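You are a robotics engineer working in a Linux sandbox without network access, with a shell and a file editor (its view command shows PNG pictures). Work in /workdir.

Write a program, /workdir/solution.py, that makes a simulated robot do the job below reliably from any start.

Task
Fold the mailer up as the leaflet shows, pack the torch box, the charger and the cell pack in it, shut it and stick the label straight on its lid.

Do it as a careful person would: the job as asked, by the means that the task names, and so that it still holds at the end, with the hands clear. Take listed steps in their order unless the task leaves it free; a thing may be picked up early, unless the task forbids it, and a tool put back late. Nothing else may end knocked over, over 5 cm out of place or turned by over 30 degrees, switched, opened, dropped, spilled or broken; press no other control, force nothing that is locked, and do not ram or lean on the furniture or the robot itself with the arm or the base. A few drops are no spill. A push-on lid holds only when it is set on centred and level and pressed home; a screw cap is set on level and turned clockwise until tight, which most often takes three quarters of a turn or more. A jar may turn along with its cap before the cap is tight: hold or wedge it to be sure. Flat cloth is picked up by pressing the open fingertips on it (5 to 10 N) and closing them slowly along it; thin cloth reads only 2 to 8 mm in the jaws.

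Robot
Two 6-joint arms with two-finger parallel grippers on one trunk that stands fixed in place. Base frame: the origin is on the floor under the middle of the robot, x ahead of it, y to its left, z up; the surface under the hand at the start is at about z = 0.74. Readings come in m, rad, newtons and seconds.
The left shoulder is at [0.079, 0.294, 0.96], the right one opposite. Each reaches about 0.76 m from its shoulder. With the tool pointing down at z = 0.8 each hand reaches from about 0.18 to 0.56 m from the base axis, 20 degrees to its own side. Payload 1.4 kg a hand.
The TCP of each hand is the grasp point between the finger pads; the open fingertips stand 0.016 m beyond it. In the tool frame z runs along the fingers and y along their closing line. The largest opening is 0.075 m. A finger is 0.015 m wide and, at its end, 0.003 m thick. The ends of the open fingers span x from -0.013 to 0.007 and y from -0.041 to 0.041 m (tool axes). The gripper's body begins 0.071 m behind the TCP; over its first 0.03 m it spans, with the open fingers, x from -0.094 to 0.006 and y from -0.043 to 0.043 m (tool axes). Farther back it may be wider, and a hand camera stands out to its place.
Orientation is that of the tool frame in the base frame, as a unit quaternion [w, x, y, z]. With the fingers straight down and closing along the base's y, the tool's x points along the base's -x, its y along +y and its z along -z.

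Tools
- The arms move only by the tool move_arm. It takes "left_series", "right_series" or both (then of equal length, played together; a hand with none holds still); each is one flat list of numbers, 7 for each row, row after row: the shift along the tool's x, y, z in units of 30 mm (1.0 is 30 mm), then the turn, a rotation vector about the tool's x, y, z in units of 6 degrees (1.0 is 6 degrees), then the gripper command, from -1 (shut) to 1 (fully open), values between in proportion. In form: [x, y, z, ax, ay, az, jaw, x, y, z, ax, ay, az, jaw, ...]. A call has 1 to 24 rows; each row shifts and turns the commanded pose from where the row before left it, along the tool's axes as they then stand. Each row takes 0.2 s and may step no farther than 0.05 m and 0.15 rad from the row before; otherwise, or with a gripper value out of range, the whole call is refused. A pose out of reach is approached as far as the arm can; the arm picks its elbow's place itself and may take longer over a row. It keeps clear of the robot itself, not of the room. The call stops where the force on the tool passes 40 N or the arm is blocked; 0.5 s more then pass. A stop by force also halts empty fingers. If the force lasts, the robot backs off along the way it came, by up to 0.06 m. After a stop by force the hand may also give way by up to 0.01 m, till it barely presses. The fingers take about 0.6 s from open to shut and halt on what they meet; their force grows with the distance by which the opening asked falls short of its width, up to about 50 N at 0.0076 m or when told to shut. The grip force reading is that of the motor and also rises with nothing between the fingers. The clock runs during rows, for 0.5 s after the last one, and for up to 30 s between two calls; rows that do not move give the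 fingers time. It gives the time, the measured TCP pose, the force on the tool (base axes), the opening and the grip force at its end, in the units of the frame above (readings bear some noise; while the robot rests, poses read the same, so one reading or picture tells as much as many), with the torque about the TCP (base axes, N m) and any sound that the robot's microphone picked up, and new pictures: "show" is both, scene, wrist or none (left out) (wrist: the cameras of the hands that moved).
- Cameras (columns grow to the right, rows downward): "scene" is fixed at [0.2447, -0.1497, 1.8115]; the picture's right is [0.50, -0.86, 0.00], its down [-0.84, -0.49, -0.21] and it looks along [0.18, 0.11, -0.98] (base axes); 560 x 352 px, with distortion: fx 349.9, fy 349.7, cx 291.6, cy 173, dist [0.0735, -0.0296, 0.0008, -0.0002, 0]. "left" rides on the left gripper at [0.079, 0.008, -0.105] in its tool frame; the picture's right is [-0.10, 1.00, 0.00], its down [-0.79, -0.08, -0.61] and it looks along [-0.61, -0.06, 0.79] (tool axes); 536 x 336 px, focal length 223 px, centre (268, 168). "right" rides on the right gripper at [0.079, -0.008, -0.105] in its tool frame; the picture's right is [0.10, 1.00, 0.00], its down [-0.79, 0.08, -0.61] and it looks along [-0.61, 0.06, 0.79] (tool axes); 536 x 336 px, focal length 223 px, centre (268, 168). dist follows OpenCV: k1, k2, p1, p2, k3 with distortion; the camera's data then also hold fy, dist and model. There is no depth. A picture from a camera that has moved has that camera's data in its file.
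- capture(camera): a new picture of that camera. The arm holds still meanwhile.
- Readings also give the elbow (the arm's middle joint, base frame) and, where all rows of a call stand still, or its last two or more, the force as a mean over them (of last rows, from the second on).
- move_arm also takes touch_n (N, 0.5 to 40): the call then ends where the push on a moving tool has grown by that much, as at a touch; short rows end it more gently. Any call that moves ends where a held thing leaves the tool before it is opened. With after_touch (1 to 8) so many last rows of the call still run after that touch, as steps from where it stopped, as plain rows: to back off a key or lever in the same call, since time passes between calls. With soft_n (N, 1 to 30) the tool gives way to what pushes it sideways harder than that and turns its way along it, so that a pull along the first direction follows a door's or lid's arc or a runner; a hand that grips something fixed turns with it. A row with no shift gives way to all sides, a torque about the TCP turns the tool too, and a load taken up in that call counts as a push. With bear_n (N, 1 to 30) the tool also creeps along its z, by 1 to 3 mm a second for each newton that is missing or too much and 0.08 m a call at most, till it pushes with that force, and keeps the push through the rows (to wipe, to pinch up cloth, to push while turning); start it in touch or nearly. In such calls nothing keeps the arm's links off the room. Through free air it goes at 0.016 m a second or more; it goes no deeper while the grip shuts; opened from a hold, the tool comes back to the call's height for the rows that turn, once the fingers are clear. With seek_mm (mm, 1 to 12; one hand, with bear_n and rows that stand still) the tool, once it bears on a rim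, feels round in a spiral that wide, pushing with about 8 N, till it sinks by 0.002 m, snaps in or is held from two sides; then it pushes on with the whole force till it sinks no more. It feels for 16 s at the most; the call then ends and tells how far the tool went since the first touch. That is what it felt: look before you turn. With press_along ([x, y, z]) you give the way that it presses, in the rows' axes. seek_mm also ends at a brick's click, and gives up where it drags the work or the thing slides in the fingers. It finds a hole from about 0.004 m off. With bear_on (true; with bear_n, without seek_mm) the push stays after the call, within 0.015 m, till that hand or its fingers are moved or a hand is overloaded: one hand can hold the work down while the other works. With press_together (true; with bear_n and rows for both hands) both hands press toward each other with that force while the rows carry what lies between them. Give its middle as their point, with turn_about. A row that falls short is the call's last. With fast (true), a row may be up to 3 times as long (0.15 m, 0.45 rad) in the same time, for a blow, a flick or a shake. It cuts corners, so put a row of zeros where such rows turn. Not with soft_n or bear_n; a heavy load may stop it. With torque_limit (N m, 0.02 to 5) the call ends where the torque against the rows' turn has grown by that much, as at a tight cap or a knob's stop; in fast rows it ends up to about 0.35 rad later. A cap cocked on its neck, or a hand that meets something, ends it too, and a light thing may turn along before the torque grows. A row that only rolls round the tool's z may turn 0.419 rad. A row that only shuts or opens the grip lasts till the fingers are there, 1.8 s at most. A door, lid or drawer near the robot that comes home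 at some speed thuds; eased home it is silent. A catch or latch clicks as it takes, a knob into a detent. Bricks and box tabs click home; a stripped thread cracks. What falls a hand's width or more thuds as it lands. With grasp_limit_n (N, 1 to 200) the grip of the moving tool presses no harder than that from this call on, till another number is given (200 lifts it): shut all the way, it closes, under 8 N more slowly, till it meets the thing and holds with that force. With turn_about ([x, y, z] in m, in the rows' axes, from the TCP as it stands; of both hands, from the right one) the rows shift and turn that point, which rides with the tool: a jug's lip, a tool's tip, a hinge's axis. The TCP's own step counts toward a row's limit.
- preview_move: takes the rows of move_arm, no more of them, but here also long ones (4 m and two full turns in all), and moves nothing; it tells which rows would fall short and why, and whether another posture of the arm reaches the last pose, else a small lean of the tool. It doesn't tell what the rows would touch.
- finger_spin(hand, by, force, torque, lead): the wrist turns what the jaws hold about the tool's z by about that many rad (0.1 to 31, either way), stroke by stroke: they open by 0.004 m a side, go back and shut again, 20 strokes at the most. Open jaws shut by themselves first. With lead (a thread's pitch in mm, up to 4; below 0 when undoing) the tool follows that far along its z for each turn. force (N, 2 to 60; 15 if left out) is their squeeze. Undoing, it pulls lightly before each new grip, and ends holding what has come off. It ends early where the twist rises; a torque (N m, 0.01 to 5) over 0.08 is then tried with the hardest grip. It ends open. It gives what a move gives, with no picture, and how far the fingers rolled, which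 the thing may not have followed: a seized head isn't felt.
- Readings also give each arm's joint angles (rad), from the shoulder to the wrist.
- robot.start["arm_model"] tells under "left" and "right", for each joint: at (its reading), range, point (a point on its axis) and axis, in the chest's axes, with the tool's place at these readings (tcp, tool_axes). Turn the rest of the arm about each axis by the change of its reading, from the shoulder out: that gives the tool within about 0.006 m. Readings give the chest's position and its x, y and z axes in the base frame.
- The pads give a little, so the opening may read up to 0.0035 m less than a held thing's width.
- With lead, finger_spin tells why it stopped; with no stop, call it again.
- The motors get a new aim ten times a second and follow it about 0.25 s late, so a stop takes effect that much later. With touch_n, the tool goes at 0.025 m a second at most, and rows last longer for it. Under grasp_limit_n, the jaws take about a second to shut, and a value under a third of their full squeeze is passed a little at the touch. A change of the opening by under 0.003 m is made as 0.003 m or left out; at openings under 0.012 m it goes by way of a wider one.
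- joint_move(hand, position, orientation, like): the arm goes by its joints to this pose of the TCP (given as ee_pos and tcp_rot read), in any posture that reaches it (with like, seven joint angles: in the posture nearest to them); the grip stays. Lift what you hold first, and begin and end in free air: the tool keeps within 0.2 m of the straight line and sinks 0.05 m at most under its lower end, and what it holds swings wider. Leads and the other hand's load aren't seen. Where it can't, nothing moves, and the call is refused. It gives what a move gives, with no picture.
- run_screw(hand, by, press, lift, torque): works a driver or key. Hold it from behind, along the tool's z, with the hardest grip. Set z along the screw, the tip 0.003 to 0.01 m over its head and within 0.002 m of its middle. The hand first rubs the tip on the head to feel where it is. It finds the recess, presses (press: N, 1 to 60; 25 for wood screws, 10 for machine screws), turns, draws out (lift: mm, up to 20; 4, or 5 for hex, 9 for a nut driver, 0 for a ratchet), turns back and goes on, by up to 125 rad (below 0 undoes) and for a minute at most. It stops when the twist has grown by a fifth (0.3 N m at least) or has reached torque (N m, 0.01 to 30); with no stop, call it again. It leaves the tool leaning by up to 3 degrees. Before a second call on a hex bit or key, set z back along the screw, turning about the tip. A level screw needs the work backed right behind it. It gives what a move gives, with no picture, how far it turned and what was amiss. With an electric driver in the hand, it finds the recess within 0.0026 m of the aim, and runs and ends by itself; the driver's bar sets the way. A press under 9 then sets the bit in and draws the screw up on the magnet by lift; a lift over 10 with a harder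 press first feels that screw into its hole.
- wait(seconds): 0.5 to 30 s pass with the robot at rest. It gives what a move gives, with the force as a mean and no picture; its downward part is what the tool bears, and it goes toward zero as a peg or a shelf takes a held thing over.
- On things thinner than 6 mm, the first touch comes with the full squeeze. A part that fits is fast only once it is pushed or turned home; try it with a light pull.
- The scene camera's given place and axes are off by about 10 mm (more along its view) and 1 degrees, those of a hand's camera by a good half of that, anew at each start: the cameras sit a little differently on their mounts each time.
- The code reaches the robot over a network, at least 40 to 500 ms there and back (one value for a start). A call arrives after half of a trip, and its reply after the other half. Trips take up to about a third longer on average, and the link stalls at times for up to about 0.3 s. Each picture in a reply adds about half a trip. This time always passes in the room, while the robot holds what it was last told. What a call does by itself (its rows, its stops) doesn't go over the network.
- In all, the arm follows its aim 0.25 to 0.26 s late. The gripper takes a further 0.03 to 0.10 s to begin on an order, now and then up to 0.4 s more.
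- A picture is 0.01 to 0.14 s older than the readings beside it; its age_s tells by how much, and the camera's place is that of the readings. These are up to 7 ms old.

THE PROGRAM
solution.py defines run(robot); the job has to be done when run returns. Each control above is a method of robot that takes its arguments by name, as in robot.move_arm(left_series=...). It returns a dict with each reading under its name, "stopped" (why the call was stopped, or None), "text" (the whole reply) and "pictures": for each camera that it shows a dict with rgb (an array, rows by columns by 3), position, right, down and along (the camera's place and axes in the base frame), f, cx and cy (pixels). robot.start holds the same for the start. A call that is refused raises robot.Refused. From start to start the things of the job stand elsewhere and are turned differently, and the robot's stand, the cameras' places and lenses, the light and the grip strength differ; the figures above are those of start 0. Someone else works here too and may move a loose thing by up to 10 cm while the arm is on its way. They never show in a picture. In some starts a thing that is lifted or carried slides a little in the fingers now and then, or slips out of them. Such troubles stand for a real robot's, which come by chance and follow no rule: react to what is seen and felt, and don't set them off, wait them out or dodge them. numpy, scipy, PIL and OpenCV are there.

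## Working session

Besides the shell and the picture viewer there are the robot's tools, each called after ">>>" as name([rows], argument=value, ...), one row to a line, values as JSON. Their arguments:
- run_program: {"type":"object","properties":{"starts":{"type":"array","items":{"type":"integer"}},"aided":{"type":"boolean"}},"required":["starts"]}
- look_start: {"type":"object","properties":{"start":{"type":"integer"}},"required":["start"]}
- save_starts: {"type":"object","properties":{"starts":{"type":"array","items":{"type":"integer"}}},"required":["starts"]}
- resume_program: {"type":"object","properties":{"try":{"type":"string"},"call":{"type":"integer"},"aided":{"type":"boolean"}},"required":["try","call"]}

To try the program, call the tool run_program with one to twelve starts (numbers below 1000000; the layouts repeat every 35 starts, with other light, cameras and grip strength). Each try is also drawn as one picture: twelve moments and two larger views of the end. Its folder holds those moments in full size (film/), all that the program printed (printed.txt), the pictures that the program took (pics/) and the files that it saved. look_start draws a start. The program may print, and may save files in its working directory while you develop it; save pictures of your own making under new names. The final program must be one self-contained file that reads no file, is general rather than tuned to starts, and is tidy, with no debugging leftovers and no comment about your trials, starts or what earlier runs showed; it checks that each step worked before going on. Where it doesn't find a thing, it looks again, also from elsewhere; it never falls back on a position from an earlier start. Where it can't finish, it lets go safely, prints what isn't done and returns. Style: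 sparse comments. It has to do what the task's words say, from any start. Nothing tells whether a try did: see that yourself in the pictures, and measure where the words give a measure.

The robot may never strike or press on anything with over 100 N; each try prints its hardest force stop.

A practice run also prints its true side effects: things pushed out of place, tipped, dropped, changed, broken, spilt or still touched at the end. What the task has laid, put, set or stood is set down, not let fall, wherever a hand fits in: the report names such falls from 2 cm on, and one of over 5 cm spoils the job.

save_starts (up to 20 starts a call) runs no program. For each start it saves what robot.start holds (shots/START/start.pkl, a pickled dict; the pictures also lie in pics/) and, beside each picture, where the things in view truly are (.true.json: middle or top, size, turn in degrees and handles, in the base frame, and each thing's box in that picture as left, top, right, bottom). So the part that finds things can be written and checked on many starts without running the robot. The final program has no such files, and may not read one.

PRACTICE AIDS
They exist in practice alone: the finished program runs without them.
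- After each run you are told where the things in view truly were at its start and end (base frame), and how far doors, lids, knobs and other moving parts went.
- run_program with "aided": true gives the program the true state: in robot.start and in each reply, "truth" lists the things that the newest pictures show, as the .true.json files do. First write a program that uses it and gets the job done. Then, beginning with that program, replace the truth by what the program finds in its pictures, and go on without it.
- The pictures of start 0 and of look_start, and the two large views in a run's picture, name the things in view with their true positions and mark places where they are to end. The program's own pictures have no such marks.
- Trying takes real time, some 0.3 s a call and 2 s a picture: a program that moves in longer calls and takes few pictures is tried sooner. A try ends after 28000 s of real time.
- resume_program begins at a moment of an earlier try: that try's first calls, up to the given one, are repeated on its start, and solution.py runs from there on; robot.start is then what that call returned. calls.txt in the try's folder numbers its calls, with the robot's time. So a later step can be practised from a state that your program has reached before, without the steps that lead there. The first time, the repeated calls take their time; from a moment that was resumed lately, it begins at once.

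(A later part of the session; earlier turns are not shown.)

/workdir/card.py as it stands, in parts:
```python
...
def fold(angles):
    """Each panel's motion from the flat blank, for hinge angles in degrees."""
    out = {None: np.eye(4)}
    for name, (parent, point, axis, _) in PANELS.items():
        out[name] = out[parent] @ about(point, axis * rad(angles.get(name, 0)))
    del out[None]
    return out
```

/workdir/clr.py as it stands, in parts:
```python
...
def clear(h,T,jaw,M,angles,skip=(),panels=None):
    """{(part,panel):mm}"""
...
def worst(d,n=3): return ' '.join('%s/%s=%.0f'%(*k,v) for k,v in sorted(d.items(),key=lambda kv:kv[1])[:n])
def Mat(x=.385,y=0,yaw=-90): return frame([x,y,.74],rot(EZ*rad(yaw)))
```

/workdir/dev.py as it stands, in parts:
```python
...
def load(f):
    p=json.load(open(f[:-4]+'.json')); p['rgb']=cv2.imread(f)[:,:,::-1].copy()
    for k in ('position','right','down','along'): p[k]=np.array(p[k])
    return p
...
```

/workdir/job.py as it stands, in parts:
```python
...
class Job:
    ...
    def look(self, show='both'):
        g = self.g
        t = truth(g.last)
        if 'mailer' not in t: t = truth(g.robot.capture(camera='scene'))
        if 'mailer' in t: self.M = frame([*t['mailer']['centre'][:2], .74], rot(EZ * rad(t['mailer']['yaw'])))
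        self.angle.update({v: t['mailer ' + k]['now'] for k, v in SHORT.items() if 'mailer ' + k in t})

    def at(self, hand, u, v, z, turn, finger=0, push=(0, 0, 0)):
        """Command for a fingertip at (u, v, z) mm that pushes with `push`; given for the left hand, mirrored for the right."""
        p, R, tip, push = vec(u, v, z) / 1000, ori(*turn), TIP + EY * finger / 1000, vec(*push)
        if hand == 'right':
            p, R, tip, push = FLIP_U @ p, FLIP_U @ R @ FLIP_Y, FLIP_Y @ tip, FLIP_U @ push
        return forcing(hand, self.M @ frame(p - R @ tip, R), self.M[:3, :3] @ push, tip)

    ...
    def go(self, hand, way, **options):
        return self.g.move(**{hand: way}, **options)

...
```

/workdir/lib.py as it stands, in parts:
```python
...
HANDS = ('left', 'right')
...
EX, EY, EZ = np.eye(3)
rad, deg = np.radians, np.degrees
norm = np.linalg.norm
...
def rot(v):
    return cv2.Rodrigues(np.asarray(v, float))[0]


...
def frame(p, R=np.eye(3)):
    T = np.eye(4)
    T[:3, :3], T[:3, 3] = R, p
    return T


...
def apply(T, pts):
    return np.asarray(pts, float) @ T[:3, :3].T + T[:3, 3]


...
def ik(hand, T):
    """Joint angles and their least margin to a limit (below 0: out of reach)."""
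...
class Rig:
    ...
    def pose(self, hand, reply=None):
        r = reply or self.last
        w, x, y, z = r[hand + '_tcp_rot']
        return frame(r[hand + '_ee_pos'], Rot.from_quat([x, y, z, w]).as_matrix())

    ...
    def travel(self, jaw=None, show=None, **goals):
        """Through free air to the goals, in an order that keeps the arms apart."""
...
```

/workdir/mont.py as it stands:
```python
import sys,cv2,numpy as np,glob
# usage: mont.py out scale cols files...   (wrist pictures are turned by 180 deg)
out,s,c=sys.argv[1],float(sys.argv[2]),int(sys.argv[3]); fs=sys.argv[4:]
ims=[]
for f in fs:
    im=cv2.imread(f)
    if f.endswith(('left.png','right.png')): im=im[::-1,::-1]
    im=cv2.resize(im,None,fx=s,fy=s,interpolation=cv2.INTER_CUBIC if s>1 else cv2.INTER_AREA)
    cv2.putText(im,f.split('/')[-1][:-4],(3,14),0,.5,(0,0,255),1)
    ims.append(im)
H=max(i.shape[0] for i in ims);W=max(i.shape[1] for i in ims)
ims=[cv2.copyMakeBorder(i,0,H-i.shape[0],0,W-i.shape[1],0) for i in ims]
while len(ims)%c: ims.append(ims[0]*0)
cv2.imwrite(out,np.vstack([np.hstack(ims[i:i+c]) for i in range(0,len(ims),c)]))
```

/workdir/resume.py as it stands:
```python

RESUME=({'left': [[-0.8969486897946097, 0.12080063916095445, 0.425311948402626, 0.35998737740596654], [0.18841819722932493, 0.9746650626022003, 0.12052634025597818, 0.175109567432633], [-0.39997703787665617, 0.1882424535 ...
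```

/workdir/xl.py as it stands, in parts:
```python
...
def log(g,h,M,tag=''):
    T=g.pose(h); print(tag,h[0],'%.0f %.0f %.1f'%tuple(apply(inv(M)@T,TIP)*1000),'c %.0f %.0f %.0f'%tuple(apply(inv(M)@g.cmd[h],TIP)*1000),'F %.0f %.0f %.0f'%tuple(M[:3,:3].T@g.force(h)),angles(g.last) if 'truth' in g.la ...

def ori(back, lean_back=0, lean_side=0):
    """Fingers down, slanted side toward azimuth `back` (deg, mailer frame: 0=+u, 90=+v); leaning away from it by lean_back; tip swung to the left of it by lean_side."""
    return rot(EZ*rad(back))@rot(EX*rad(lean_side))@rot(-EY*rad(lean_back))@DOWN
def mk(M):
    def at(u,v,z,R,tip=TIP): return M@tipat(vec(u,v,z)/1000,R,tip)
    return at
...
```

```bash
cd /workdir; cat job.py m1.py m2.py; cat mk.sh res.py dry.py
```

```text
JOBS = []
OTHER = {'left': 'right', 'right': 'left'}
FLIP_U, FLIP_Y = np.diag([-1., 1, 1]), np.diag([1., -1, 1])


class Job:
    def __init__(self, robot):
        self.g = Rig(robot)
        self.M, self.angle = None, {}
        JOBS.append(self)

    def look(self, show='both'):
        g = self.g
        t = truth(g.last)
        if 'mailer' not in t: t = truth(g.robot.capture(camera='scene'))
        if 'mailer' in t: self.M = frame([*t['mailer']['centre'][:2], .74], rot(EZ * rad(t['mailer']['yaw'])))
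        self.angle.update({v: t['mailer ' + k]['now'] for k, v in SHORT.items() if 'mailer ' + k in t})

    def at(self, hand, u, v, z, turn, finger=0, push=(0, 0, 0)):
        """Command for a fingertip at (u, v, z) mm that pushes with `push`; given for the left hand, mirrored for the right."""
        p, R, tip, push = vec(u, v, z) / 1000, ori(*turn), TIP + EY * finger / 1000, vec(*push)
        if hand == 'right':
            p, R, tip, push = FLIP_U @ p, FLIP_U @ R @ FLIP_Y, FLIP_Y @ tip, FLIP_U @ push
        return forcing(hand, self.M @ frame(p - R @ tip, R), self.M[:3, :3] @ push, tip)

    def settle(self, hand, T, tries=2, within=0.002):
        """Corrects the command until the measured pose is T."""
        g = self.g
        for _ in range(tries):
            D = inv(g.pose(hand)) @ T
            if norm(D[:3, 3]) > within or norm(rotvec(D[:3, :3])) > 0.02:
                self.go(hand, g.cmd[hand] @ D, step=0.01)

    def adopt(self, hand, T):
        """The held mailer is where the hand has got to, instead of T."""
        D = self.g.pose(hand) @ inv(T)
        p, turn = apply(D, T[:3, 3]), rotvec(D[:3, :3])[2]
        self.M = frame((p - T[:3, 3]) * [1, 1, 0]) @ about(T[:3, 3], EZ * turn) @ self.M

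    def tip(self, hand, finger=0):
        p = apply(inv(self.M) @ self.g.pose(hand), TIP + EY * finger / 1000 * SIDE[hand]) * 1000
        return p * [SIDE[hand], 1, 1]

    def go(self, hand, way, **options):
        return self.g.move(**{hand: way}, **options)

    def land(self, hand, u, v, turn, finger=0):
        self.go(hand, self.at(hand, u, v, 18, turn, finger), step=0.02)
        self.go(hand, self.at(hand, u, v, -8, turn, finger), step=0.005, rest=1)
        return self.tip(hand, finger)[2]

    def pin(self, hand, u, v, turn, force=20):
        self.land(hand, u, v, turn)
        self.go(hand, forcing(hand, self.g.pose(hand), -EZ * force, TIP), step=0.012)
        log(self.g, hand, self.M, 'pin')

    def unpin(self, hand, rise=0.04):
        T = self.g.pose(hand)
        self.go(hand, [frame(EZ * 0.003) @ T, frame(EZ * rise) @ T], step=0.02)

    def lift_ear(self, hand, name, v):
        turn, f = (90, 15, -12), 35
        at = lambda u, z: self.at(hand, u, v, z, turn, f)
        for _ in range(4):
            z = self.land(hand, -165, v, turn, f)
            self.go(hand, [at(-165, z - 3), at(-121, z - 3)], step=0.008)
            self.go(hand, [at(-117, z + 20), at(-105, z + 45)], step=0.03)
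            self.go(hand, at(-175, z + 45), step=0.02, show='wrist'); log(self.g, hand, self.M, 'ear')
            if ang(self.g, name) > 14:
                return True

    def raise_back(self):
        g, L, R = self.g, 'left', 'right'
        self.look()
        g.travel(left=self.at(L, -165, 85, 50, (90, 15, -12), 35), right=self.at(R, -25, 25, 50, (90, 22, -15)), jaw=dict(left=0.07, right=0))
        self.pin(R, -25, 25, (90, 22, -15))
        self.lift_ear(L, 'eLB', 85)
        turn, f, v = (90, -8, -42), 20, 92
        self.go(L, (self.at(L, -190, v, 40, turn, f), 0.04))
        z = self.land(L, -172, v, turn, f)
        self.go(L, [self.at(L, u, v, z + 1, turn, f) for u in (-165, -116)], step=0.008)
        G = self.at(L, -104, v, z + 12, turn)
        self.go(L, (G, 0), step=0.004, rest=3, grasp_limit_n=30); log(g, L, self.M, 'grip %.4f' % g.width(L))
        swing = lambda a: self.M @ fold({'B': a})['B'] @ inv(self.M) @ G
        self.go(L, [swing(a) for a in (15, 30, 45, 60, 45, 25)], step=0.008, turn=0.08)
        self.go(L, [(swing(25), 0.02), swing(25), swing(25) @ frame(-EZ * 0.07)], step=0.015, show='both'); log(g, L, self.M, 'off')

    def fold_back(self):
        g, L, R = self.g, 'left', 'right'
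        self.unpin(R)
        self.look()
        low = (0, -7, 42)
        g.travel(left=self.at(L, -190, 170, 70, (90, 20, -55)), right=self.at(R, -50, -42, 50, low), jaw=0)
        self.pin(R, -50, -42, low)
        r, turn = 135, (90, 20, -55)
        self.go(L, [self.at(L, u, 61.5 + r, z, turn) for u, z in ((-175, 20), (-160, 3), (-80, 3))], step=0.01); log(g, L, self.M, 'in')

        def arc(a):
            k = np.interp(a, [25, 60], [0, 1])
            return self.at(L, -80 + 22 * min(1, a / 60), 61.5 + r * np.cos(rad(a)), r * np.sin(rad(a)) + 3, (90, 20 * max(0, 1 - a / 60), -55 - 15 * k))
        self.go(L, [arc(a) for a in (10, 20, 30, 45, 60, 75, 90, 105, 122)], step=0.02, show='scene'); log(g, L, self.M, 122)
        g.move(left=[arc(130), arc(135), arc(146)], right=[frame(EZ * 0.004) @ g.pose(R), self.at(R, -70, -42, 20, low), self.at(R, -200, -42, 40, low)], step=0.03, show='scene'); log(g, L, self.M, 146)
        self.look()
        press = lambda z, force=0, u=-45: self.at(R, u, 24, z, (90, 5, -25), 0, (0, -0.2 * force, -force))
        self.go(R, [self.at(R, -200, 0, 110, (50, 0, 0)), press(110, 0, -150), press(90), press(50)], step=0.035, show='both'); log(g, R, self.M, 'above')
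        for force in (5, 12, 20, 28):
            self.go(R, press(30, force), step=0.012, show='wrist'); log(g, R, self.M, force)
        self.go(R, [press(50), press(110), press(150, 0, -220)], step=0.03)
        self.go(L, [arc(a) for a in (135, 115, 90, 70)] + [self.at(L, -190, 110, 130, (90, 15, -55))], step=0.02, show='both'); log(g, L, self.M, 'back')

    def fold_front(self, home):
        g, L, R = self.g, 'left', 'right'
        self.look()
        B = self.angle['B']

        def lid(a, n=5, u=-20):
            return self.at(R, u, 61.5 + 150 * np.cos(rad(a)) - n * np.sin(rad(a)), 150 * np.sin(rad(a)) + n * np.cos(rad(a)), (90, 50, 0))

        def hold(tilt, bend, r=34):
            p = apply(about(vec(0, 0.0615, 0), -EX * rad(tilt)) @ fold({'F': bend})['F'], [0, -0.0615 - r / 1000, 0.0015]) * 1000
            return self.at(L, -50, p[1], p[2], (0, 10, 90 - tilt - bend))
        g.travel(left=self.at(L, -200, -60, 220, (0, 10, 25)), right=lid(B, 90, -60), jaw=dict(left=0.075, right=0))
        self.go(R, lid(B, 15))
        self.go(R, [lid(a) for a in (B - 15, B - 30, 22)], step=0.012)
        self.go(R, [frame(EZ * 0.19) @ lid(22), self.at(R, -230, 120, 260, (90, 30, 0))], step=0.04, show='both'); log(g, R, self.M, 'over')
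        t = B - 8
        self.go(L, [hold(t, 0, 100), hold(t, 0)], step=0.025, show='both'); log(g, L, self.M, 'around')
        self.go(L, (hold(t, 0), 0), rest=4, grasp_limit_n=30); log(g, L, self.M, 'grip %.4f' % g.width(L))
        way, start = [], self.M
        for s in (0.2, 0.4, 0.6, 0.8, 1):
            self.M = blend(start, home, s)
            way.append(hold(t * (1 - s), s * t))
        self.go(L, way + [hold(0, 85), frame(-EZ * 0.014) @ hold(0, 85)], step=0.02, show='both'); log(g, L, self.M, 'down')
        self.adopt(L, hold(0, 85))
        self.press_front()

    def press_front(self):
        g, L, R = self.g, 'left', 'right'
        pin = (90, 18, -25)
        g.travel(right=self.at(R, -40, 15, 70, pin))
        self.pin(R, -40, 15, pin)

        def arc(a, r=47, force=4.5):
            s, c = np.sin(rad(a)), np.cos(rad(a))
            return self.at(L, -45, -61.5 - r * c, r * s + 2, (0, 10, 10), -15, (0, force * s, force * c))
        self.go(L, [(arc(88, 36, 3), 0.03)] + [arc(a) for a in (90, 105, 120, 135, 148)], step=0.015, rest=1); log(g, L, self.M, 'over')
        self.go(L, [arc(120, 50, 0), (arc(85, 55, 0), 0.05), arc(80, 100, 0)], step=0.02, show='both'); log(g, L, self.M, 'back')
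        self.unpin(R, 0.08)

    def hold(self, hand):
        """Takes the front wall by its faces, to keep the mailer still."""
        g = self.g
        at = lambda v, z: self.at(hand, -38, v, z, (0, 28, 0))
        g.travel(jaw=0.075, **{hand: at(-72, 90)})
        self.go(hand, at(-68, 28), step=0.02)
        self.go(hand, (at(-61.5, 28), 0), step=0.003, rest=8, grasp_limit_n=30); log(g, hand, self.M, 'hold %.4f' % g.width(hand))
        T = at(-61.5, self.tip(hand)[2] + 1)
        self.go(hand, T)
        self.settle(hand, T); log(g, hand, self.M, 'held')
        self.angle['F'], self.grip = 90, (hand, inv(self.M) @ g.pose(hand))

    def let_go(self, hand):
        T = self.g.cmd[hand]
        self.go(hand, [(T, 0.05), T, T, frame(EZ * 0.07) @ T], step=0.025)

    def ear_way(self, hand, wall, psi, rho=38):
        s = 1 if wall == 'B' else -1
        p = apply(fold(self.angle)[wall], vec(-95 - rho * np.cos(rad(psi)), s * (61.5 + (20 if s > 0 else 30)), 1.5 + rho * np.sin(rad(psi))) / 1000) * 1000
        if s > 0:
            turn = [np.interp(psi, [20, 90, 130], c) for c in ((70, 45, 20), (15, 40, 42), (-48, -15, 15))]
        else:
            turn = (0, 32, np.interp(psi, [0, 90], [10, 0]))
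        return self.at(hand, *p, turn)

    def fold_ears(self, hand):
        g, n = self.g, hand[0].upper()
        way = lambda *a: self.ear_way(hand, *a)
        g.travel(jaw=0, **{hand: frame(EZ * 0.06) @ way('F', -30)})
        self.go(hand, [way('F', a) for a in (-30, 0, 30, 60, 90, 115, 140, 165, 190)], step=0.012, show='wrist'); log(g, hand, self.M, 'F')
        self.go(hand, [way('F', 150), frame(EZ * 0.05) @ way('F', 130)], step=0.015, show='wrist'); log(g, hand, self.M, 'F off')
        self.angle[f'e{n}F'] = 90
        self.go(hand, [self.at(hand, -180, 0, 90, (40, 25, -25)), way('B', -10, 100), way('B', -30)], step=0.03)
        self.go(hand, [way('B', a) for a in (0, 20, 40, 60, 80, 100, 120, 135, 150, 165, 185)], step=0.012, show='wrist'); log(g, hand, self.M, 'B')
        self.go(hand, [way('B', 160), way('B', 130), way('B', 130) @ frame(-EZ * 0.08)], step=0.015, show='both'); log(g, hand, self.M, 'B off')
        self.angle[f'e{n}B'] = 90

    def nudge_back(self, hand):
        """Pushes the back wall upright again, from behind the lid."""
        arc = lambda a, u=-65: self.at(hand, u, 61.5 + 110 * np.cos(rad(a)), 110 * np.sin(rad(a)) + 3, (90, 20, -55))
        a = self.angle['B'] - 15
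        self.go(hand, [self.at(hand, -200, 60, 110, (70, 25, -40)), arc(a, -175), arc(a)], step=0.03)
        self.go(hand, [arc(a + 25), arc(95)], step=0.015); log(self.g, hand, self.M, 'nudge')
        self.go(hand, [arc(62), arc(62, -185), self.at(hand, -200, 60, 110, (70, 25, -40))], step=0.03, show='both'); log(self.g, hand, self.M, 'nudged')
        self.angle['B'] = 74

    def follow(self):
        hand, T = self.grip
        self.adopt(hand, self.M @ T)

    def roll_side(self, hand):
        g, n = self.g, hand[0].upper()
        low, v = (90, 25, -22), -8
        g.travel(jaw=0, **{hand: self.at(hand, -250, v, 60, low)})
        z = self.land(hand, -248, v, low)
        self.go(hand, [self.at(hand, -248, v, z - 3, low), self.at(hand, -213, v, z - 3, low)], step=0.008)
        self.go(hand, [self.at(hand, u, v, z + h, low) for u, h in ((-207, 15), (-185, 35), (-160, 52), (-135, 58))], step=0.025, show='wrist'); log(g, hand, self.M, 'lift')

        def up(a, r=70, force=3):
            s, c = np.sin(rad(a)), np.cos(rad(a))
            return self.at(hand, -101 - r * c, v, r * s + 2, (90, 25, np.interp(a, [10, 90], [-40, -62])), 0, (force * s, 0, force * c))
        self.go(hand, [self.at(hand, -210, v, 80, low), self.at(hand, -265, v, 50, low)], step=0.03, show='wrist'); log(g, hand, self.M, 'out')
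        self.follow()
        self.go(hand, [up(2, 160, 0), up(3, 73, 0)], step=0.02, show='wrist'); log(g, hand, self.M, 'in')
        self.go(hand, [up(a) for a in (15, 30, 45)], step=0.015, show='wrist'); log(g, hand, self.M, 'up')
        self.follow()
        self.go(hand, [up(65, 74), up(90, 74)], step=0.015, show='both'); log(g, hand, self.M, 'up')

        def roll(lean, jaw, z, force=4, u=-100):
            return self.at(hand, u, v, z, (90, 25 + 7 * (1 - lean / 65), -lean), jaw / 2, (force, 0, -3 * (lean < 60))), jaw / 1000
        self.go(hand, [up(45, 105, 0), roll(62, 70, 36, 0, -190)], step=0.03, rest=1, show='wrist'); log(g, hand, self.M, 'back')
        self.follow()
        for A in ([(62, 70, 36, 0, -135), (62, 70, 38)], [(45, 62, 40)], [(25, 55, 40)], [(10, 48, 35), (0, 36, 28, 2)]):
            self.go(hand, [roll(*a) for a in A], step=0.012, show='both'); log(g, hand, self.M, A[-1][0])
        self.follow()
        T = self.at(hand, -95, v, 22, (90, 32, 0))
        self.go(hand, (T, 0), step=0.005, rest=6, grasp_limit_n=45, show='both'); log(g, hand, self.M, 'pinch %.4f' % g.width(hand))
        self.go(hand, [(T, 0.04), T, T, frame(EZ * 0.07) @ T], step=0.02, show='both'); log(g, hand, self.M, 'off')

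def run(robot):
    j=Job(robot)
    j.raise_back(); j.fold_back()

def run(robot):
    j=Job(robot); g=j.g; L,R=HANDS
    j.look()
    for i in range(4):
        g.last=robot.wait(seconds=10); log(g,L,j.M,'wait'); print([l for l in g.last['text'].split('\n') if 'sound' in l or 'click' in l])
    j.go(L,(g.cmd[L],0),rest=6,grasp_limit_n=45,show='wrist'); log(g,L,j.M,'pinch %.4f'%g.width(L))
    T=j.at(L,-95,35,30,(90,52,0))
    j.go(L, [(g.cmd[L],.02),T,(T, 0.04), T, frame(EZ * 0.07) @ T], step=0.02, show='both'); log(g, L, j.M, 'off')
#!/bin/bash
cat "$@" > solution.py && python -c "import ast;ast.parse(open('solution.py').read())" && echo built
# res.py TRY CALL -> resume.py (commanded poses at that call; put it last in mk.sh)
import sys,pickle
t,c=sys.argv[1],int(sys.argv[2])
tm=float(open(f'runs/{t}/calls.txt').read().split('\n')[c-1].split()[1])
C=pickle.load(open(f'runs/{t}/cmds.pkl','rb')); e=[x for x in C if x[0]<tm+.3][-1]
print(tm,e[0]); open('resume.py','w').write('\nRESUME=%r\n'%((e[1],{k:float(v) for k,v in e[2].items()}),))
# dry run of solution.py on a perfect robot: prints reach / clearance warnings.  usage: dry.py [x y yaw]
import sys,pickle,json,copy,importlib
from lib import *
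import solution,clr
import os
CARD=os.environ.get('CARD'); ANG=eval(os.environ.get('ANG','{}'))
class Fake:
    Refused=RuntimeError
    def __init__(s,x,y,yaw):
        s.T={'left':frame([.33,.3,.95],DOWN),'right':frame([.33,-.3,.95],DOWN)}; s.j={h:.075 for h in HANDS}; s.n=0
        s.truth=[dict(name='mailer',centre=[x,y,.741],yaw=yaw,tilt=0)]; s.truth+=[dict(name='mailer '+k,now=ANG.get(solution.SHORT[k],{'back wall':74,'front wall':74}.get(k,0))) for k in solution.SHORT]; s.start=s.rep()
    def rep(s):
        r=dict(stopped=None,text='',pictures={},truth=s.truth,time=0)
        for h in HANDS:
            x,y,z,w=Rot.from_matrix(s.T[h][:3,:3]).as_quat()
            r.update({h+'_ee_pos':s.T[h][:3,3].copy(),h+'_tcp_rot':[w,x,y,z],h+'_width':s.j[h],h+'_ft_force':[0,0,0],h+'_finger_force':0,h+'_torque':[0,0,0]})
        return r
    def move_arm(s,left_series=None,right_series=None,**k):
        s.n+=1; S={h:np.reshape(v,(-1,7)) for h,v in (('left',left_series),('right',right_series)) if v is not None}
        w=dict(gap=9,left=9,right=9,trunk=9,table=9); qq={}; hit={}
        for i in range(len(next(iter(S.values())))):
            for h,v in S.items():
                assert norm(v[i,:3])*.03<=.05 and rad(norm(v[i,3:6])*6)<=.15,'long row'
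                s.T[h]=s.T[h]@frame(v[i,:3]*.03,rot(rad(v[i,3:6]*6))); s.j[h]=(v[i,6]+1)*.0375
                q,m=ik(h,s.T[h])
                if m<w[h]: w[h]=m; qq[h]=q
                b=balls(h,s.T[h])[2:]; zt=min(apply(s.T[h],[.003,0,.016])[2]-.74,0); w['table']=min(w['table'],(b[:,2]-b[:,3]).min()-.74-zt)
                w['trunk']=min(w['trunk'],trunk_gap(s.T[h]))
            if solution.JOBS and solution.JOBS[-1].M is not None and CARD:
                J=solution.JOBS[-1]
                for h in S:
                    for kk,vv in clr.clear(h,s.T[h],s.j[h],J.M,J.angle,skip=('fp','fm')).items():
                        if vv<4: hit[(h[0]+kk[0],kk[1])]=min(vv,hit.get((h[0]+kk[0],kk[1]),9))
            w['gap']=min(w['gap'],gap(s.T['left'],s.T['right']))
        bad={k:round(float(v),3) for k,v in w.items() if v<dict(gap=.012,trunk=.005,table=.008).get(k,.08)}
        if hit: bad['card']=clr.worst(hit,4)
        if bad:
            import traceback
            st=[f'{f.name}:{f.lineno}' for f in traceback.extract_stack() if f.filename.endswith('solution.py') and f.name not in ('play','move','play2','go','run')]
            print('!! call',s.n,st,bad,{h:np.round(q,2).tolist() for h,q in qq.items() if h in bad},file=sys.stderr)
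        return s.rep()
    def wait(s,**k): return s.rep()
    def capture(s,**k): return s.rep()
a=[float(v) for v in sys.argv[1:]] or [.40,0,-90]
import io,contextlib
f=Fake(*a)
if solution.RESUME: f.T={h:np.array(solution.RESUME[0][h]) for h in HANDS}; f.j=dict(solution.RESUME[1]); f.start=f.rep()
with contextlib.redirect_stdout(io.StringIO()): solution.run(f)
print('calls',f.n)
```

```bash
cd /workdir; ls runs/061_start1 runs/061_start1/pics runs/061_start1/film; cat runs/061_start1/printed.txt; cat runs/060_start1/printed.txt; python - <<'E'
import json
t=json.load(open('shots/1/pics/000_scene.true.json'))
T=t['things'] if isinstance(t,dict) else t
for x in T: print(json.dumps(x)[:420])
E
```

```text
runs/061_start1:
calls.txt
cmds.pkl
film
film.png
pics
printed.txt
solution.py

runs/061_start1/film:
00_356s.png
01_356s.png
02_375s.png
03_375s.png
04_396s.png
05_396s.png
06_417s.png
07_417s.png
08_435s.png
09_435s.png
10_436s.png
11_436s.png

runs/061_start1/pics:
200_left.json
200_left.png
207_left.json
207_left.png
208_left.json
208_left.png
208_scene.json
208_scene.png
wait l -89 11 16.7 c -154 -122 -91 F 1 -3 33 Li=103 Lt=71 Lo=90 F=86 eLF=90 eRF=70 eLB=90 eRB=83 wL=14 |470 12 744 y-96 t1
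[]
wait l -89 11 16.7 c -154 -122 -91 F 1 -4 31 Li=103 Lt=71 Lo=90 F=86 eLF=90 eRF=70 eLB=90 eRB=83 wL=14 |470 12 744 y-96 t1
[]
wait l -89 12 16.8 c -154 -122 -91 F -0 -2 32 Li=103 Lt=72 Lo=90 F=86 eLF=90 eRF=70 eLB=90 eRB=83 wL=14 |470 12 744 y-96 t1
[]
wait l -89 12 16.9 c -154 -122 -91 F 1 -3 32 Li=102 Lt=72 Lo=90 F=86 eLF=90 eRF=70 eLB=90 eRB=83 wL=14 |470 12 744 y-96 t1
[]
pinch 0.0110 l -89 12 16.7 c -154 -122 -91 F -1 -3 36 Li=108 Lt=69 Lo=90 F=86 eLF=90 eRF=69 eLB=91 eRB=83 wL=14 |471 12 744 y-96 t1
off l -94 35 94.6 c -95 35 100 F 0 -1 -1 Li=70 Lt=39 Lo=52 F=85 eLF=89 eRF=67 eLB=85 wL=14 |466 18 743 y-95 t2
out l -95 52 26.3 c -98 50 22 F 1 -2 -0 Li=121 Lt=58 Lo=90 F=89 eLF=90 eRF=70 eLB=90 eRB=83 wL=14 |452 20 743 y-93 t1
tilt l -86 34 32.0 c -95 35 28 F 0 -1 1 Li=122 Lt=54 Lo=90 F=86 B=82 eLF=90 eRF=70 eLB=90 eRB=83 wL=14 |463 16 743 y-95 t1
palm 0 l -82 43 32.7 c -95 35 12 F -1 -5 8 Li=119 Lt=56 Lo=90 F=86 B=82 eLF=90 eRF=70 eLB=90 eRB=83 wL=14 |469 12 743 y-96 t1
palm 6 l -81 42 31.0 c -105 12 -14 F -0 -5 14 Li=113 Lt=62 Lo=90 F=86 B=83 eLF=90 eRF=70 eLB=90 eRB=83 wL=14 |469 12 744 y-96 t1
palm 12 l -80 41 28.8 c -116 -13 -38 F 1 -2 16 Li=107 Lt=68 Lo=90 F=86 B=83 eLF=90 eRF=70 eLB=90 eRB=83 wL=14 |469 12 744 y-96 t1
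palm 20 l -80 38 23.3 c -132 -49 -65 F -1 -4 25 Li=105 Lt=70 Lo=90 F=86 B=83 eLF=90 eRF=70 eLB=90 eRB=83 wL=14 |469 12 744 y-96 t1
palm 30 l -81 33 16.8 c -153 -96 -91 F 1 -2 32 Li=104 Lt=71 Lo=90 F=86 B=83 eLF=90 eRF=70 eLB=90 eRB=83 wL=14 |469 12 744 y-96 t1
pinch 0.0119 l -80 33 16.6 c -153 -96 -91 F -1 -4 34 Li=107 Lt=69 Lo=90 F=86 B=83 eLF=91 eRF=70 eLB=91 eRB=83 wL=14 |470 12 744 y-96 t1
off l -92 34 86.3 c -95 35 90 F 0 1 -1 Li=70 Lt=38 Lo=69 F=85 B=76 eLF=89 eRF=66 eLB=83 eRB=83 wL=14 |463 20 743 y-94 t2
{"name": "mailer", "centre": [0.411, 0.055, 0.741], "size": [0.196, 0.123, 0.003], "yaw": -83.0, "tilt": 0, "foot_top_z": [0.74, 0.743], "box": [233, 125, 293, 182]}
{"name": "torch box", "centre": [0.312, 0.351, 0.753], "size": [0.04, 0.072, 0.026], "yaw": 141.0, "tilt": 0, "foot_top_z": [0.74, 0.766], "box": [177, 115, 192, 127]}
{"name": "mailer inside", "top": [0.415, 0.055, 0.743], "size": [0.152, 0.096], "yaw": -83.0}
{"name": "charger", "centre": [0.607, 0.314, 0.751], "size": [0.032, 0.08, 0.022], "yaw": 164.0, "tilt": 0, "foot_top_z": [0.74, 0.762], "box": [246, 56, 264, 79]}
{"name": "cell pack", "centre": [0.317, -0.252, 0.752], "size": [0.036, 0.052, 0.024], "yaw": -79.0, "tilt": 0, "foot_top_z": [0.74, 0.764], "box": [305, 232, 323, 252]}
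{"name": "label", "centre": [0.479, -0.366, 0.815], "size": [0.095, 0.095, 0.0], "yaw": -77.0, "tilt": 0, "foot_top_z": [0.814, 0.816], "box": [359, 208, 402, 253]}
{"name": "mailer right front ear", "centre": [0.334, -0.078, 0.741], "handles": [[0.341, -0.099, 0.741]], "moves": "turns", "axis": [-0.99, -0.12, 0.0], "pivot": [0.329, -0.05, 0.741], "now": -0.0, "shut_open": [90.0, 0.0], "box": [266, 196, 277, 208]}
{"name": "mailer right wall top", "centre": [0.43, -0.109, 0.741], "moves": "turns", "axis": [-0.99, -0.12, 0.0], "pivot": [0.43, -0.106, 0.741], "now": 0.0, "shut_open": [90.0, 0.0]}
{"name": "mailer right inner wall", "centre": [0.434, -0.143, 0.741], "handles": [[0.437, -0.166, 0.741]], "moves": "turns", "axis": [-0.99, -0.12, 0.0], "pivot": [0.431, -0.112, 0.741], "now": 0.0, "shut_open": [90.0, 0.0], "box": [309, 175, 332, 204]}
{"name": "mailer right outer wall", "centre": [0.426, -0.075, 0.741], "moves": "turns", "axis": [-0.99, -0.12, 0.0], "pivot": [0.423, -0.043, 0.741], "now": 0.0, "shut_open": [90.0, 0.0]}
{"name": "mailer left front ear", "centre": [0.306, 0.166, 0.741], "handles": [[0.308, 0.188, 0.741]], "moves": "turns", "axis": [0.99, 0.12, 0.0], "pivot": [0.307, 0.138, 0.741], "now": -0.0, "shut_open": [90.0, 0.0], "box": [212, 144, 233, 167]}
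{"name": "mailer front wall", "centre": [0.319, 0.044, 0.741], "moves": "turns", "axis": [-0.12, 0.99, 0.0], "pivot": [0.35, 0.047, 0.741], "now": 0.0, "shut_open": [90.0, 0.0], "box": [221, 153, 271, 202]}
{"name": "mailer left outer wall", "centre": [0.396, 0.184, 0.741], "moves": "turns", "axis": [0.99, 0.12, 0.0], "pivot": [0.4, 0.152, 0.741], "now": 0.0, "shut_open": [90.0, 0.0], "box": [218, 114, 256, 152]}
{"name": "mailer left wall top", "centre": [0.392, 0.218, 0.741], "moves": "turns", "axis": [0.99, 0.12, 0.0], "pivot": [0.393, 0.215, 0.741], "now": 0.0, "shut_open": [90.0, 0.0], "box": [217, 114, 241, 140]}
{"name": "mailer left inner wall", "centre": [0.388, 0.252, 0.741], "handles": [[0.386, 0.275, 0.741]], "moves": "turns", "axis": [0.99, 0.12, 0.0], "pivot": [0.392, 0.222, 0.741], "now": 0.0, "shut_open": [90.0, 0.0], "box": [204, 111, 240, 139]}
{"name": "mailer right back ear", "centre": [0.517, -0.056, 0.741], "handles": [[0.515, -0.079, 0.741]], "moves": "turns", "axis": [-0.99, -0.12, 0.0], "pivot": [0.515, -0.029, 0.741], "now": 0.0, "shut_open": [90.0, 0.0]}
```

```bash
cd /workdir; python mont.py v/m.png 1.5 2 runs/061_start1/pics/200_left.png runs/061_start1/pics/207_left.png runs/061_start1/pics/208_left.png runs/061_start1/film/04_396s.png; python -c "
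from PIL import Image
print(Image.open('runs/061_start1/film.png').size, Image.open('runs/061_start1/film/04_396s.png').size)"
```

```text
(1280, 1000) (640, 400)
```

View /workdir/v/m.png

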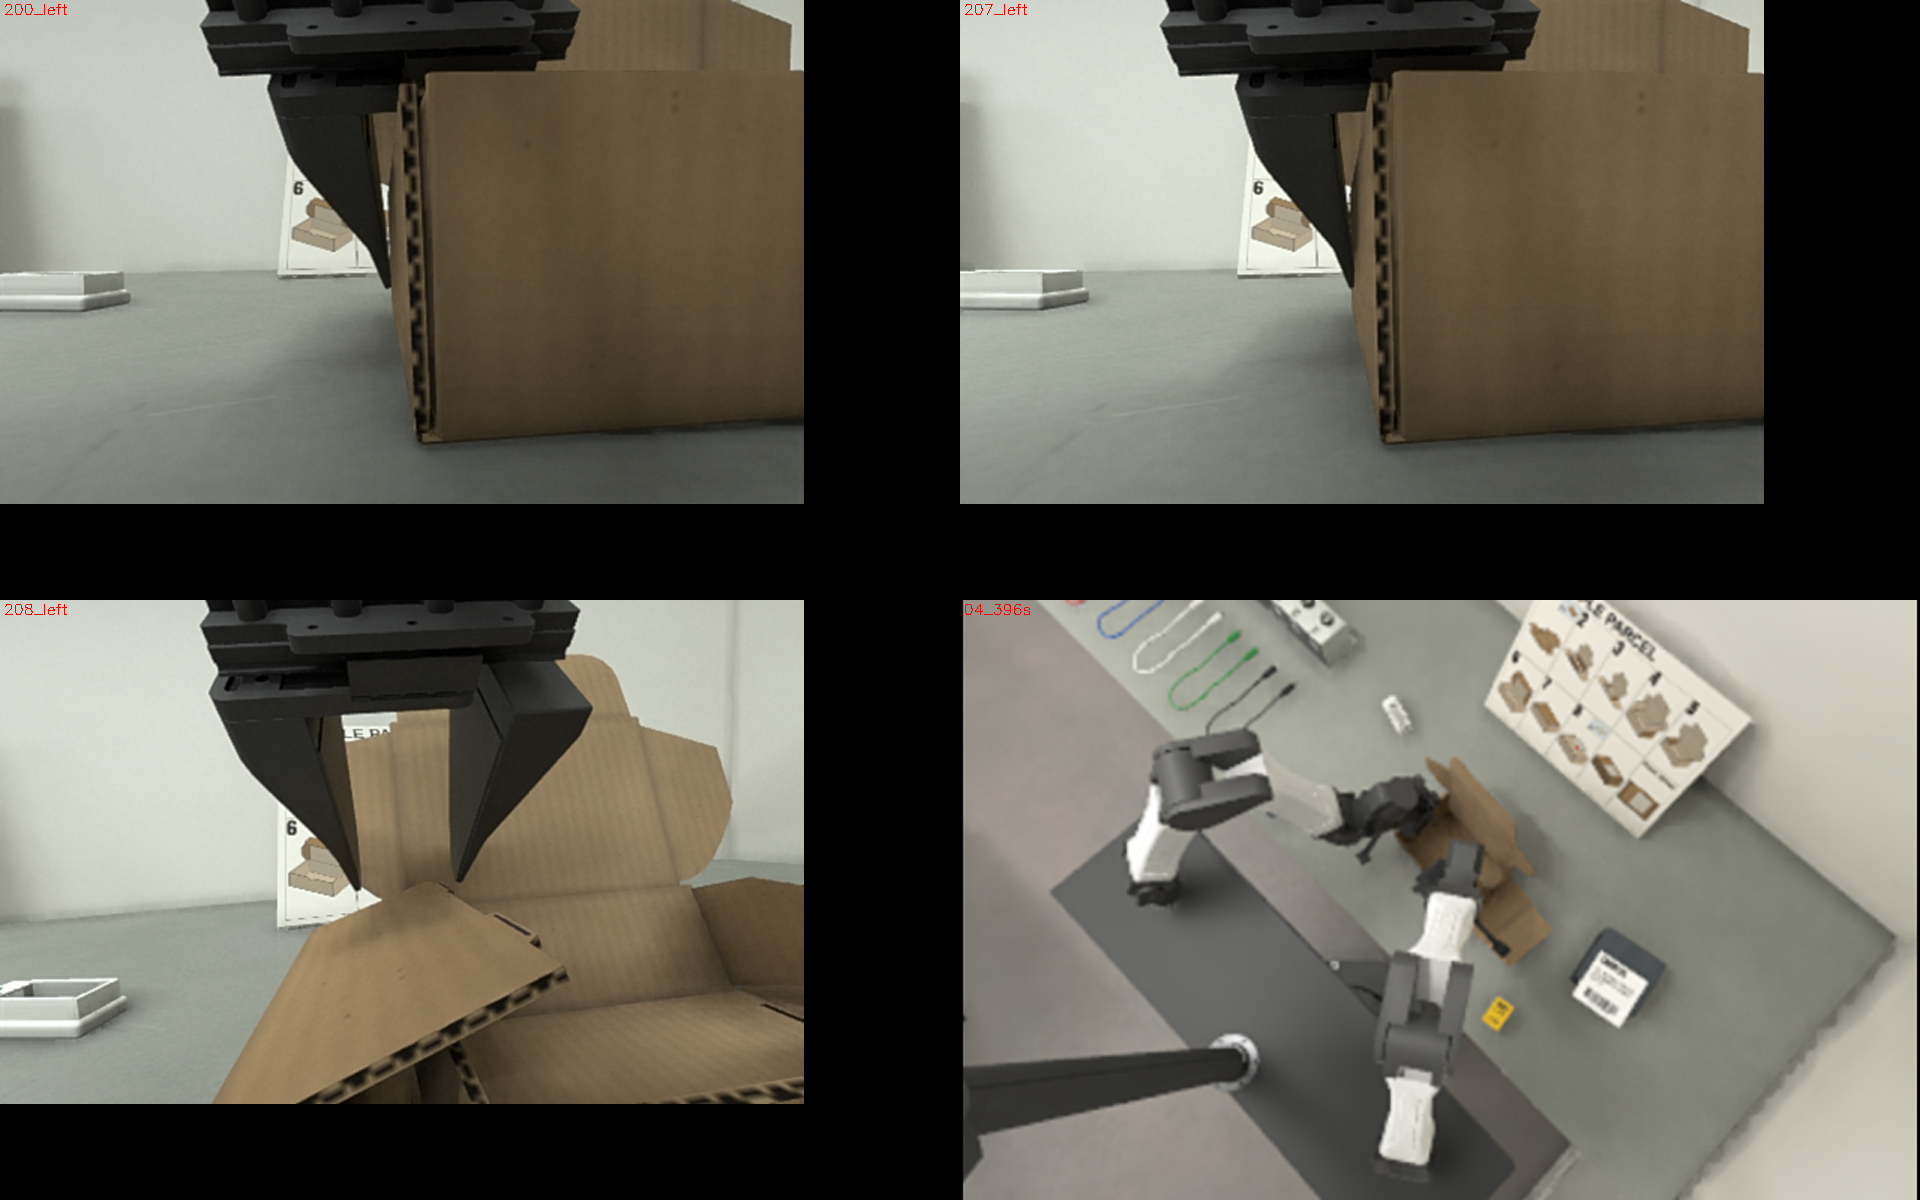

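```bash
cd /workdir
cat runs/043_start1/printed.txt | tail -22; sed -n 40,48p runs/043_start1/calls.txt | cut -c1-150; cat clr.py
```

```text
over r 230 121 260.7 c 230 120 260 F -1 3 0 Ro=1 eRF=1 eLB=10 |432 5 793 y-94 t55
around l -48 -18 141.1 c -50 -20 134 F -0 -1 1 Ro=1 B=55 eRF=1 eLB=10 |432 5 793 y-94 t55
grip 0.0022 l -47 -18 140.4 c -50 -20 134 F -1 -0 -2 F=4 B=57 eRF=1 eLB=10 |433 4 794 y-94 t57
down l -45 -49 46.1 c -50 -64 35 F -2 -1 2 Lo=1 F=78 B=56 eRF=1 eLB=10 wL=14 |401 -1 748 y-89 t5
   ! stopped in row 11 (right hand): the arm was blocked; the commanded pose is now the measured one
pin r 33 24 19.3 c 33 24 19 F -1 0 0 Lo=1 Ro=1 F=84 B=56 lid=8 eRF=1 eRB=1 |399 -2 743 y-89 t1
over l -45 14 33.6 c -50 4 27 F -0 -0 2 F=38 B=55 eRF=1 eRB=1 |472 -26 741 y-106 t0
back l -47 -51 105.6 c -50 -60 107 F 1 1 -2 F=38 B=55 lid=8 eRF=1 eRB=1 |472 -26 741 y-106 t0
end l -298 -80 185.5 c -300 -88 194 F -1 1 -1 eRF=1 eRB=1 |469 -26 742 y-106 t0
40 97.7 s move_arm
41 100.7 s move_arm
42 103.9 s move_arm
43 109.3 s move_arm
44 113.0 s move_arm
45 115.8 s move_arm
46 117.3 s move_arm
47 119.5 s move_arm
48 123.1 s move_arm
# design tool: clearance between hand and card
from lib import *
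exec(open('card.py').read()); exec(open('xl.py').read())
def tri(y):
    P=[]
    for z in np.arange(16,-72,-6.):
        s=(16-z)/87
        for x in np.linspace(7-s,-13-81*s,int(3+14*s)): P.append([x,y,z,1.7])
    return P
BODY=[[x,y,z,0] for x in np.linspace(-94,6,8) for y in np.linspace(-43,43,7) for z in (-71,-86,-101) if z==-71 or x in(-94,6) or abs(y)==43]
def parts(h,T,jaw):
    b=balls(h,T)
    f=lambda P:np.c_[apply(T,np.array(P)[:,:3]/1000),np.array(P)[:,3]/1000]
    return dict(fp=f(tri(jaw*500+1.7)),fm=f(tri(-jaw*500-1.7)),body=np.vstack([f(BODY),b[6:8]]),cam=b[8:10],wrist=b[10:15],arm=b[15:])
def pdist(P,name,W):
    o=PANELS[name][3]; L=apply(inv(W),P[:,:3]); o2=o[:,:2]
    e=np.roll(o2,-1,0)-o2; d=L[:,None,:2]-o2; t=np.clip((d*e).sum(-1)/(e*e).sum(-1),0,1)
    dd=norm(d-t[...,None]*e,axis=-1).min(1); c=e[:,0]*d[...,1]-e[:,1]*d[...,0]
    dd[(c>=0).all(1)|(c<=0).all(1)]=0
    return np.hypot(dd,L[:,2]-.0015)-.0015-P[:,3]
def clear(h,T,jaw,M,angles,skip=(),panels=None):
    """{(part,panel):mm}"""
    F=fold(angles); out={}
    for pn,P in parts(h,T,jaw).items():
        for k in panels or PANELS:
            if (pn,k) in skip or pn in skip or k in skip: continue
            out[pn,k]=pdist(P,k,M@F[k]).min()*1000
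        if pn[0]!='f': out[pn,'table']=((P[:,2]-P[:,3]).min()-.74)*1000
    return out
def worst(d,n=3): return ' '.join('%s/%s=%.0f'%(*k,v) for k,v in sorted(d.items(),key=lambda kv:kv[1])[:n])
def Mat(x=.385,y=0,yaw=-90): return frame([x,y,.74],rot(EZ*rad(yaw)))
```

```bash
cd /workdir; cat runs/047_start1/printed.txt | head -14; wc -l runs/047_start1/calls.txt; python - <<'E'
import pickle,numpy as np
C=pickle.load(open('runs/047_start1/cmds.pkl','rb'))
for t,c,j in C[:16]: print(round(t,1),np.round(np.array(c['left'])[:3,3],3),np.round(np.array(c['right'])[:3,3],3),{k:round(float(v),3) for k,v in j.items()})
E
sed -n 36,52p runs/047_start1/calls.txt | cut -c1-60
```

```text
low l -46 -63 34.4 c -52 -79 21 F 0 0 3 Lo=1 F=84 B=56 eRF=1 eLB=10 wL=14 |400 -1 741 y-89 t0
pin r 42 13 5.4 c 101 -57 -55 F -1 2 16 Lo=1 F=85 B=56 eRF=1 eRB=1 |400 -1 741 y-89 t0
over l -48 -17 34.5 c -46 2 25 F -0 -3 5 F=116 B=56 eRF=1 eLB=10 eRB=1 |409 0 741 y-94 t0
back l -45 -63 103.4 c -45 -64 103 F 0 1 -2 F=59 B=56 lid=8 eRF=1 eRB=1 |409 0 741 y-94 t0
hold 0.0026 r 44 -53 38.0 c 50 -61 28 F -0 -1 1 F=91 B=56 eRF=1 |419 -1 742 y-95 t0
held r 47 -59 37.8 c 61 -74 22 F -0 0 2 F=92 B=56 eRF=1 |413 -3 742 y-95 t0
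F l -64 -44 35.5 c -58 -68 31 F -2 6 -0 F=93 eLF=167 eRF=1 eLB=10 |414 -8 741 y-94 t0
F off l -69 -31 79.7 c -71 -32 82 F 0 1 0 F=93 eLF=128 eRF=1 eLB=10 |414 -8 741 y-95 t0
B l -59 74 19.1 c -57 75 16 F -2 -6 3 F=92 B=47 eLF=117 eRF=1 eLB=172 wL=12 |416 -12 741 y-98 t0
B off l -113 20 91.6 c -116 16 92 F 0 1 -1 F=92 eLF=116 eLB=90 wL=12 |416 -12 741 y-97 t0
   ! right hand : row 1 (row 1: the arm can't take that pose from this posture; short by 0.0 m and 0.07 rad)
hold 0.0117 l -43 -50 39.4 c -50 -62 28 F 2 2 0 F=72 B=52 eLF=89 eRF=1 eLB=90 |446 -17 741 y-98 t0
held l -44 -51 41.7 c -68 -92 16 F 1 2 4 F=89 B=52 eLF=89 eRF=1 eLB=90 |436 -13 741 y-97 t0
F r 71 -59 22.8 c 58 -68 32 F 1 5 2 F=90 eLF=89 eRF=168 eLB=90 |428 -13 741 y-99 t0
84 runs/047_start1/calls.txt
114.6 [0.319 0.05  0.778] [ 0.502 -0.23   1.015] {'left': 0.0, 'right': 0.0}
117.1 [0.319 0.05  0.778] [ 0.414 -0.048  0.825] {'left': 0.0, 'right': 0.0}
118.5 [0.319 0.05  0.778] [ 0.414 -0.048  0.773] {'left': 0.0, 'right': 0.0}
120.8 [0.319 0.05  0.778] [ 0.414 -0.048  0.747] {'left': 0.0, 'right': 0.0}
123.4 [0.319 0.05  0.778] [ 0.347 -0.106  0.701] {'left': 0.0, 'right': 0.0}
126.5 [0.398 0.045 0.781] [ 0.347 -0.106  0.701] {'left': 0.03, 'right': 0.0}
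128.8 [0.332 0.043 0.859] [ 0.347 -0.106  0.701] {'left': 0.05, 'right': 0.0}
132.1 [0.332 0.043 0.859] [ 0.414 -0.052  0.84 ] {'left': 0.05, 'right': 0.0}
134.6 [0.337 0.183 0.885] [ 0.414 -0.052  0.84 ] {'left': 0.05, 'right': 0.0}
139.1 [0.337 0.183 0.885] [ 0.333 -0.05   0.845] {'left': 0.05, 'right': 0.075}
140.7 [0.337 0.183 0.885] [ 0.337 -0.051  0.783] {'left': 0.05, 'right': 0.075}
144.1 [0.337 0.183 0.885] [ 0.344 -0.051  0.783] {'left': 0.05, 'right': 0.0}
145.2 [0.337 0.183 0.885] [ 0.344 -0.051  0.788] {'left': 0.05, 'right': 0.0}
146.4 [0.337 0.183 0.885] [ 0.336 -0.056  0.783] {'left': 0.05, 'right': 0.0}
147.5 [0.337 0.183 0.885] [ 0.331 -0.061  0.777] {'left': 0.05, 'right': 0.0}
150.0 [0.342 0.138 0.846] [ 0.331 -0.061  0.777] {'left': 0.0, 'right': 0.0}
36 85.9 s move_arm
37 88.7 s move_arm
38 92.7 s move_arm
39 94.2 s move_arm
40 97.7 s move_arm
41 100.7 s move_arm
42 103.9 s move_arm
43 109.3 s move_arm
44 113.0 s move_arm
45 114.6 s move_arm
46 117.1 s move_arm
47 118.5 s move_arm
48 120.8 s move_arm
49 123.4 s move_arm
50 126.5 s move_arm
51 128.8 s move_arm
52 132.1 s move_arm
```

```bash
cd /workdir; cat > m2.py <<'E'

def run(robot):
    j=Job(robot); g=j.g; L,R=HANDS
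    j.look()
    def hold(bend, r=34):
        p = apply(fold({'F': bend})['F'], [0, -0.0615 - r / 1000, 0.0015]) * 1000
        return j.at(L, -50, p[1], p[2]-6, (0, 10+max(0,bend-85)*.8, 90 - bend))
    def press(a,force,r=45):
        s,c=np.sin(rad(a)),np.cos(rad(a))
        return j.at(R,-62,-61.5-r*c-3*s,r*s+1.5-3*c,(90,5,-38),0,(0,0,-force))
    j.go(L,[hold(100),hold(115),hold(128)],step=.01,show='both'); log(g,L,j.M,'rot')
    j.look()
    g.travel(right=frame(EZ*.06)@press(125,0),jaw=0)
    j.go(R,[press(122,0),press(125,8)],step=.008,show='both'); log(g,R,j.M,'touch')
    T=g.cmd[L]
    j.go(L,[(T,.02),T,T@frame(-EZ*.07),j.at(L,-200,-40,150,(0,20,0))],step=.02,show='both'); log(g,R,j.M,'L off')
    for a,f in ((140,10),(150,15),(160,22),(170,30)):
        j.look()
        j.go(R,press(a,f),step=.008,rest=2,show='both'); log(g,R,j.M,'press %d'%f)
    T=g.pose(R)
    j.go(R,[T,frame(EZ*.09)@T],step=.015,show='both'); log(g,R,j.M,'off')
E
python res.py 047_start1 45; ./mk.sh lib.py card.py xl.py job.py m2.py resume.py; CARD=1 ANG="dict(B=56,F=120)" python dry.py .4 0 -89
```

```text
114.6 114.6
built
calls 9!! call 1 [] {'card': 'lwrist/wL=-17 lwrist/lid=0'} {}
!! call 4 [] {'card': 'lwrist/wL=-20 lwrist/lid=0'} {}
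!! call 7 [] {'card': 'rbody/eRF=-7'} {}
!! call 8 [] {'card': 'rbody/Ri=-12 rbody/Rt=-12 rbody/eRF=-12 rbody/Ro=-11'} {}
!! call 9 [] {'card': 'rbody/eRF=-13 rbody/Ri=-12 rbody/Rt=-12 rbody/Ro=-11'} {}
```

```bash
cd /workdir; cat > /tmp/t.py <<'E'
import sys; sys.path.insert(0,'/workdir')
from clr import *
M=Mat(.4,0,-89); at=mk(M)
for bend in (110,118,126,134):
  for lean in (10,25,40,55):
    p = apply(fold({'F': bend})['F'], [0, -0.0615 - 34 / 1000, 0.0015]) * 1000
    R=rot(-EX*rad(bend-90))@ori(0,lean,0)
    T=at(-55,p[1],p[2],R)
    print(bend,lean,'ik %.2f'%ik('left',T)[1],worst(clear('left',T,.003,M,dict(F=bend,B=56,lid=5),skip=('fp','fm')),2), np.round(np.linalg.norm(R-ori(0,lean,90-bend)),3))
E
python /tmp/t.py
```

```text
110 10 ik 0.47 body/F=49 wrist/lid=54 0.0
110 25 ik 0.71 body/F=48 body/eLF=49 0.0
110 40 ik 0.77 cam/eLF=36 body/eLF=37 0.0
110 55 ik 0.55 cam/eLF=20 body/eLF=21 0.0
118 10 ik 0.25 wrist/lid=19 wrist/tuck=22 0.0
118 25 ik 0.50 wrist/lid=18 wrist/tuck=19 0.0
118 40 ik 0.71 wrist/wL=18 wrist/lid=21 0.0
118 55 ik 0.50 cam/eLF=20 body/eLF=21 0.0
126 10 ik -0.02 wrist/lid=-14 wrist/tuck=-7 0.0
126 25 ik 0.26 wrist/lid=-16 wrist/tuck=-7 0.0
126 40 ik 0.52 wrist/wL=-15 wrist/lid=-6 0.0
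126 55 ik 0.45 wrist/wL=-7 cam/Li=20 0.0
134 10 ik -0.40 wrist/lid=-31 wrist/tuck=-12 0.0
134 25 ik -0.02 wrist/lid=-25 wrist/tuck=-18 0.0
134 40 ik 0.28 wrist/wL=-29 wrist/lid=-12 0.0
134 55 ik 0.41 wrist/wL=-19 cam/Li=16 0.0
```

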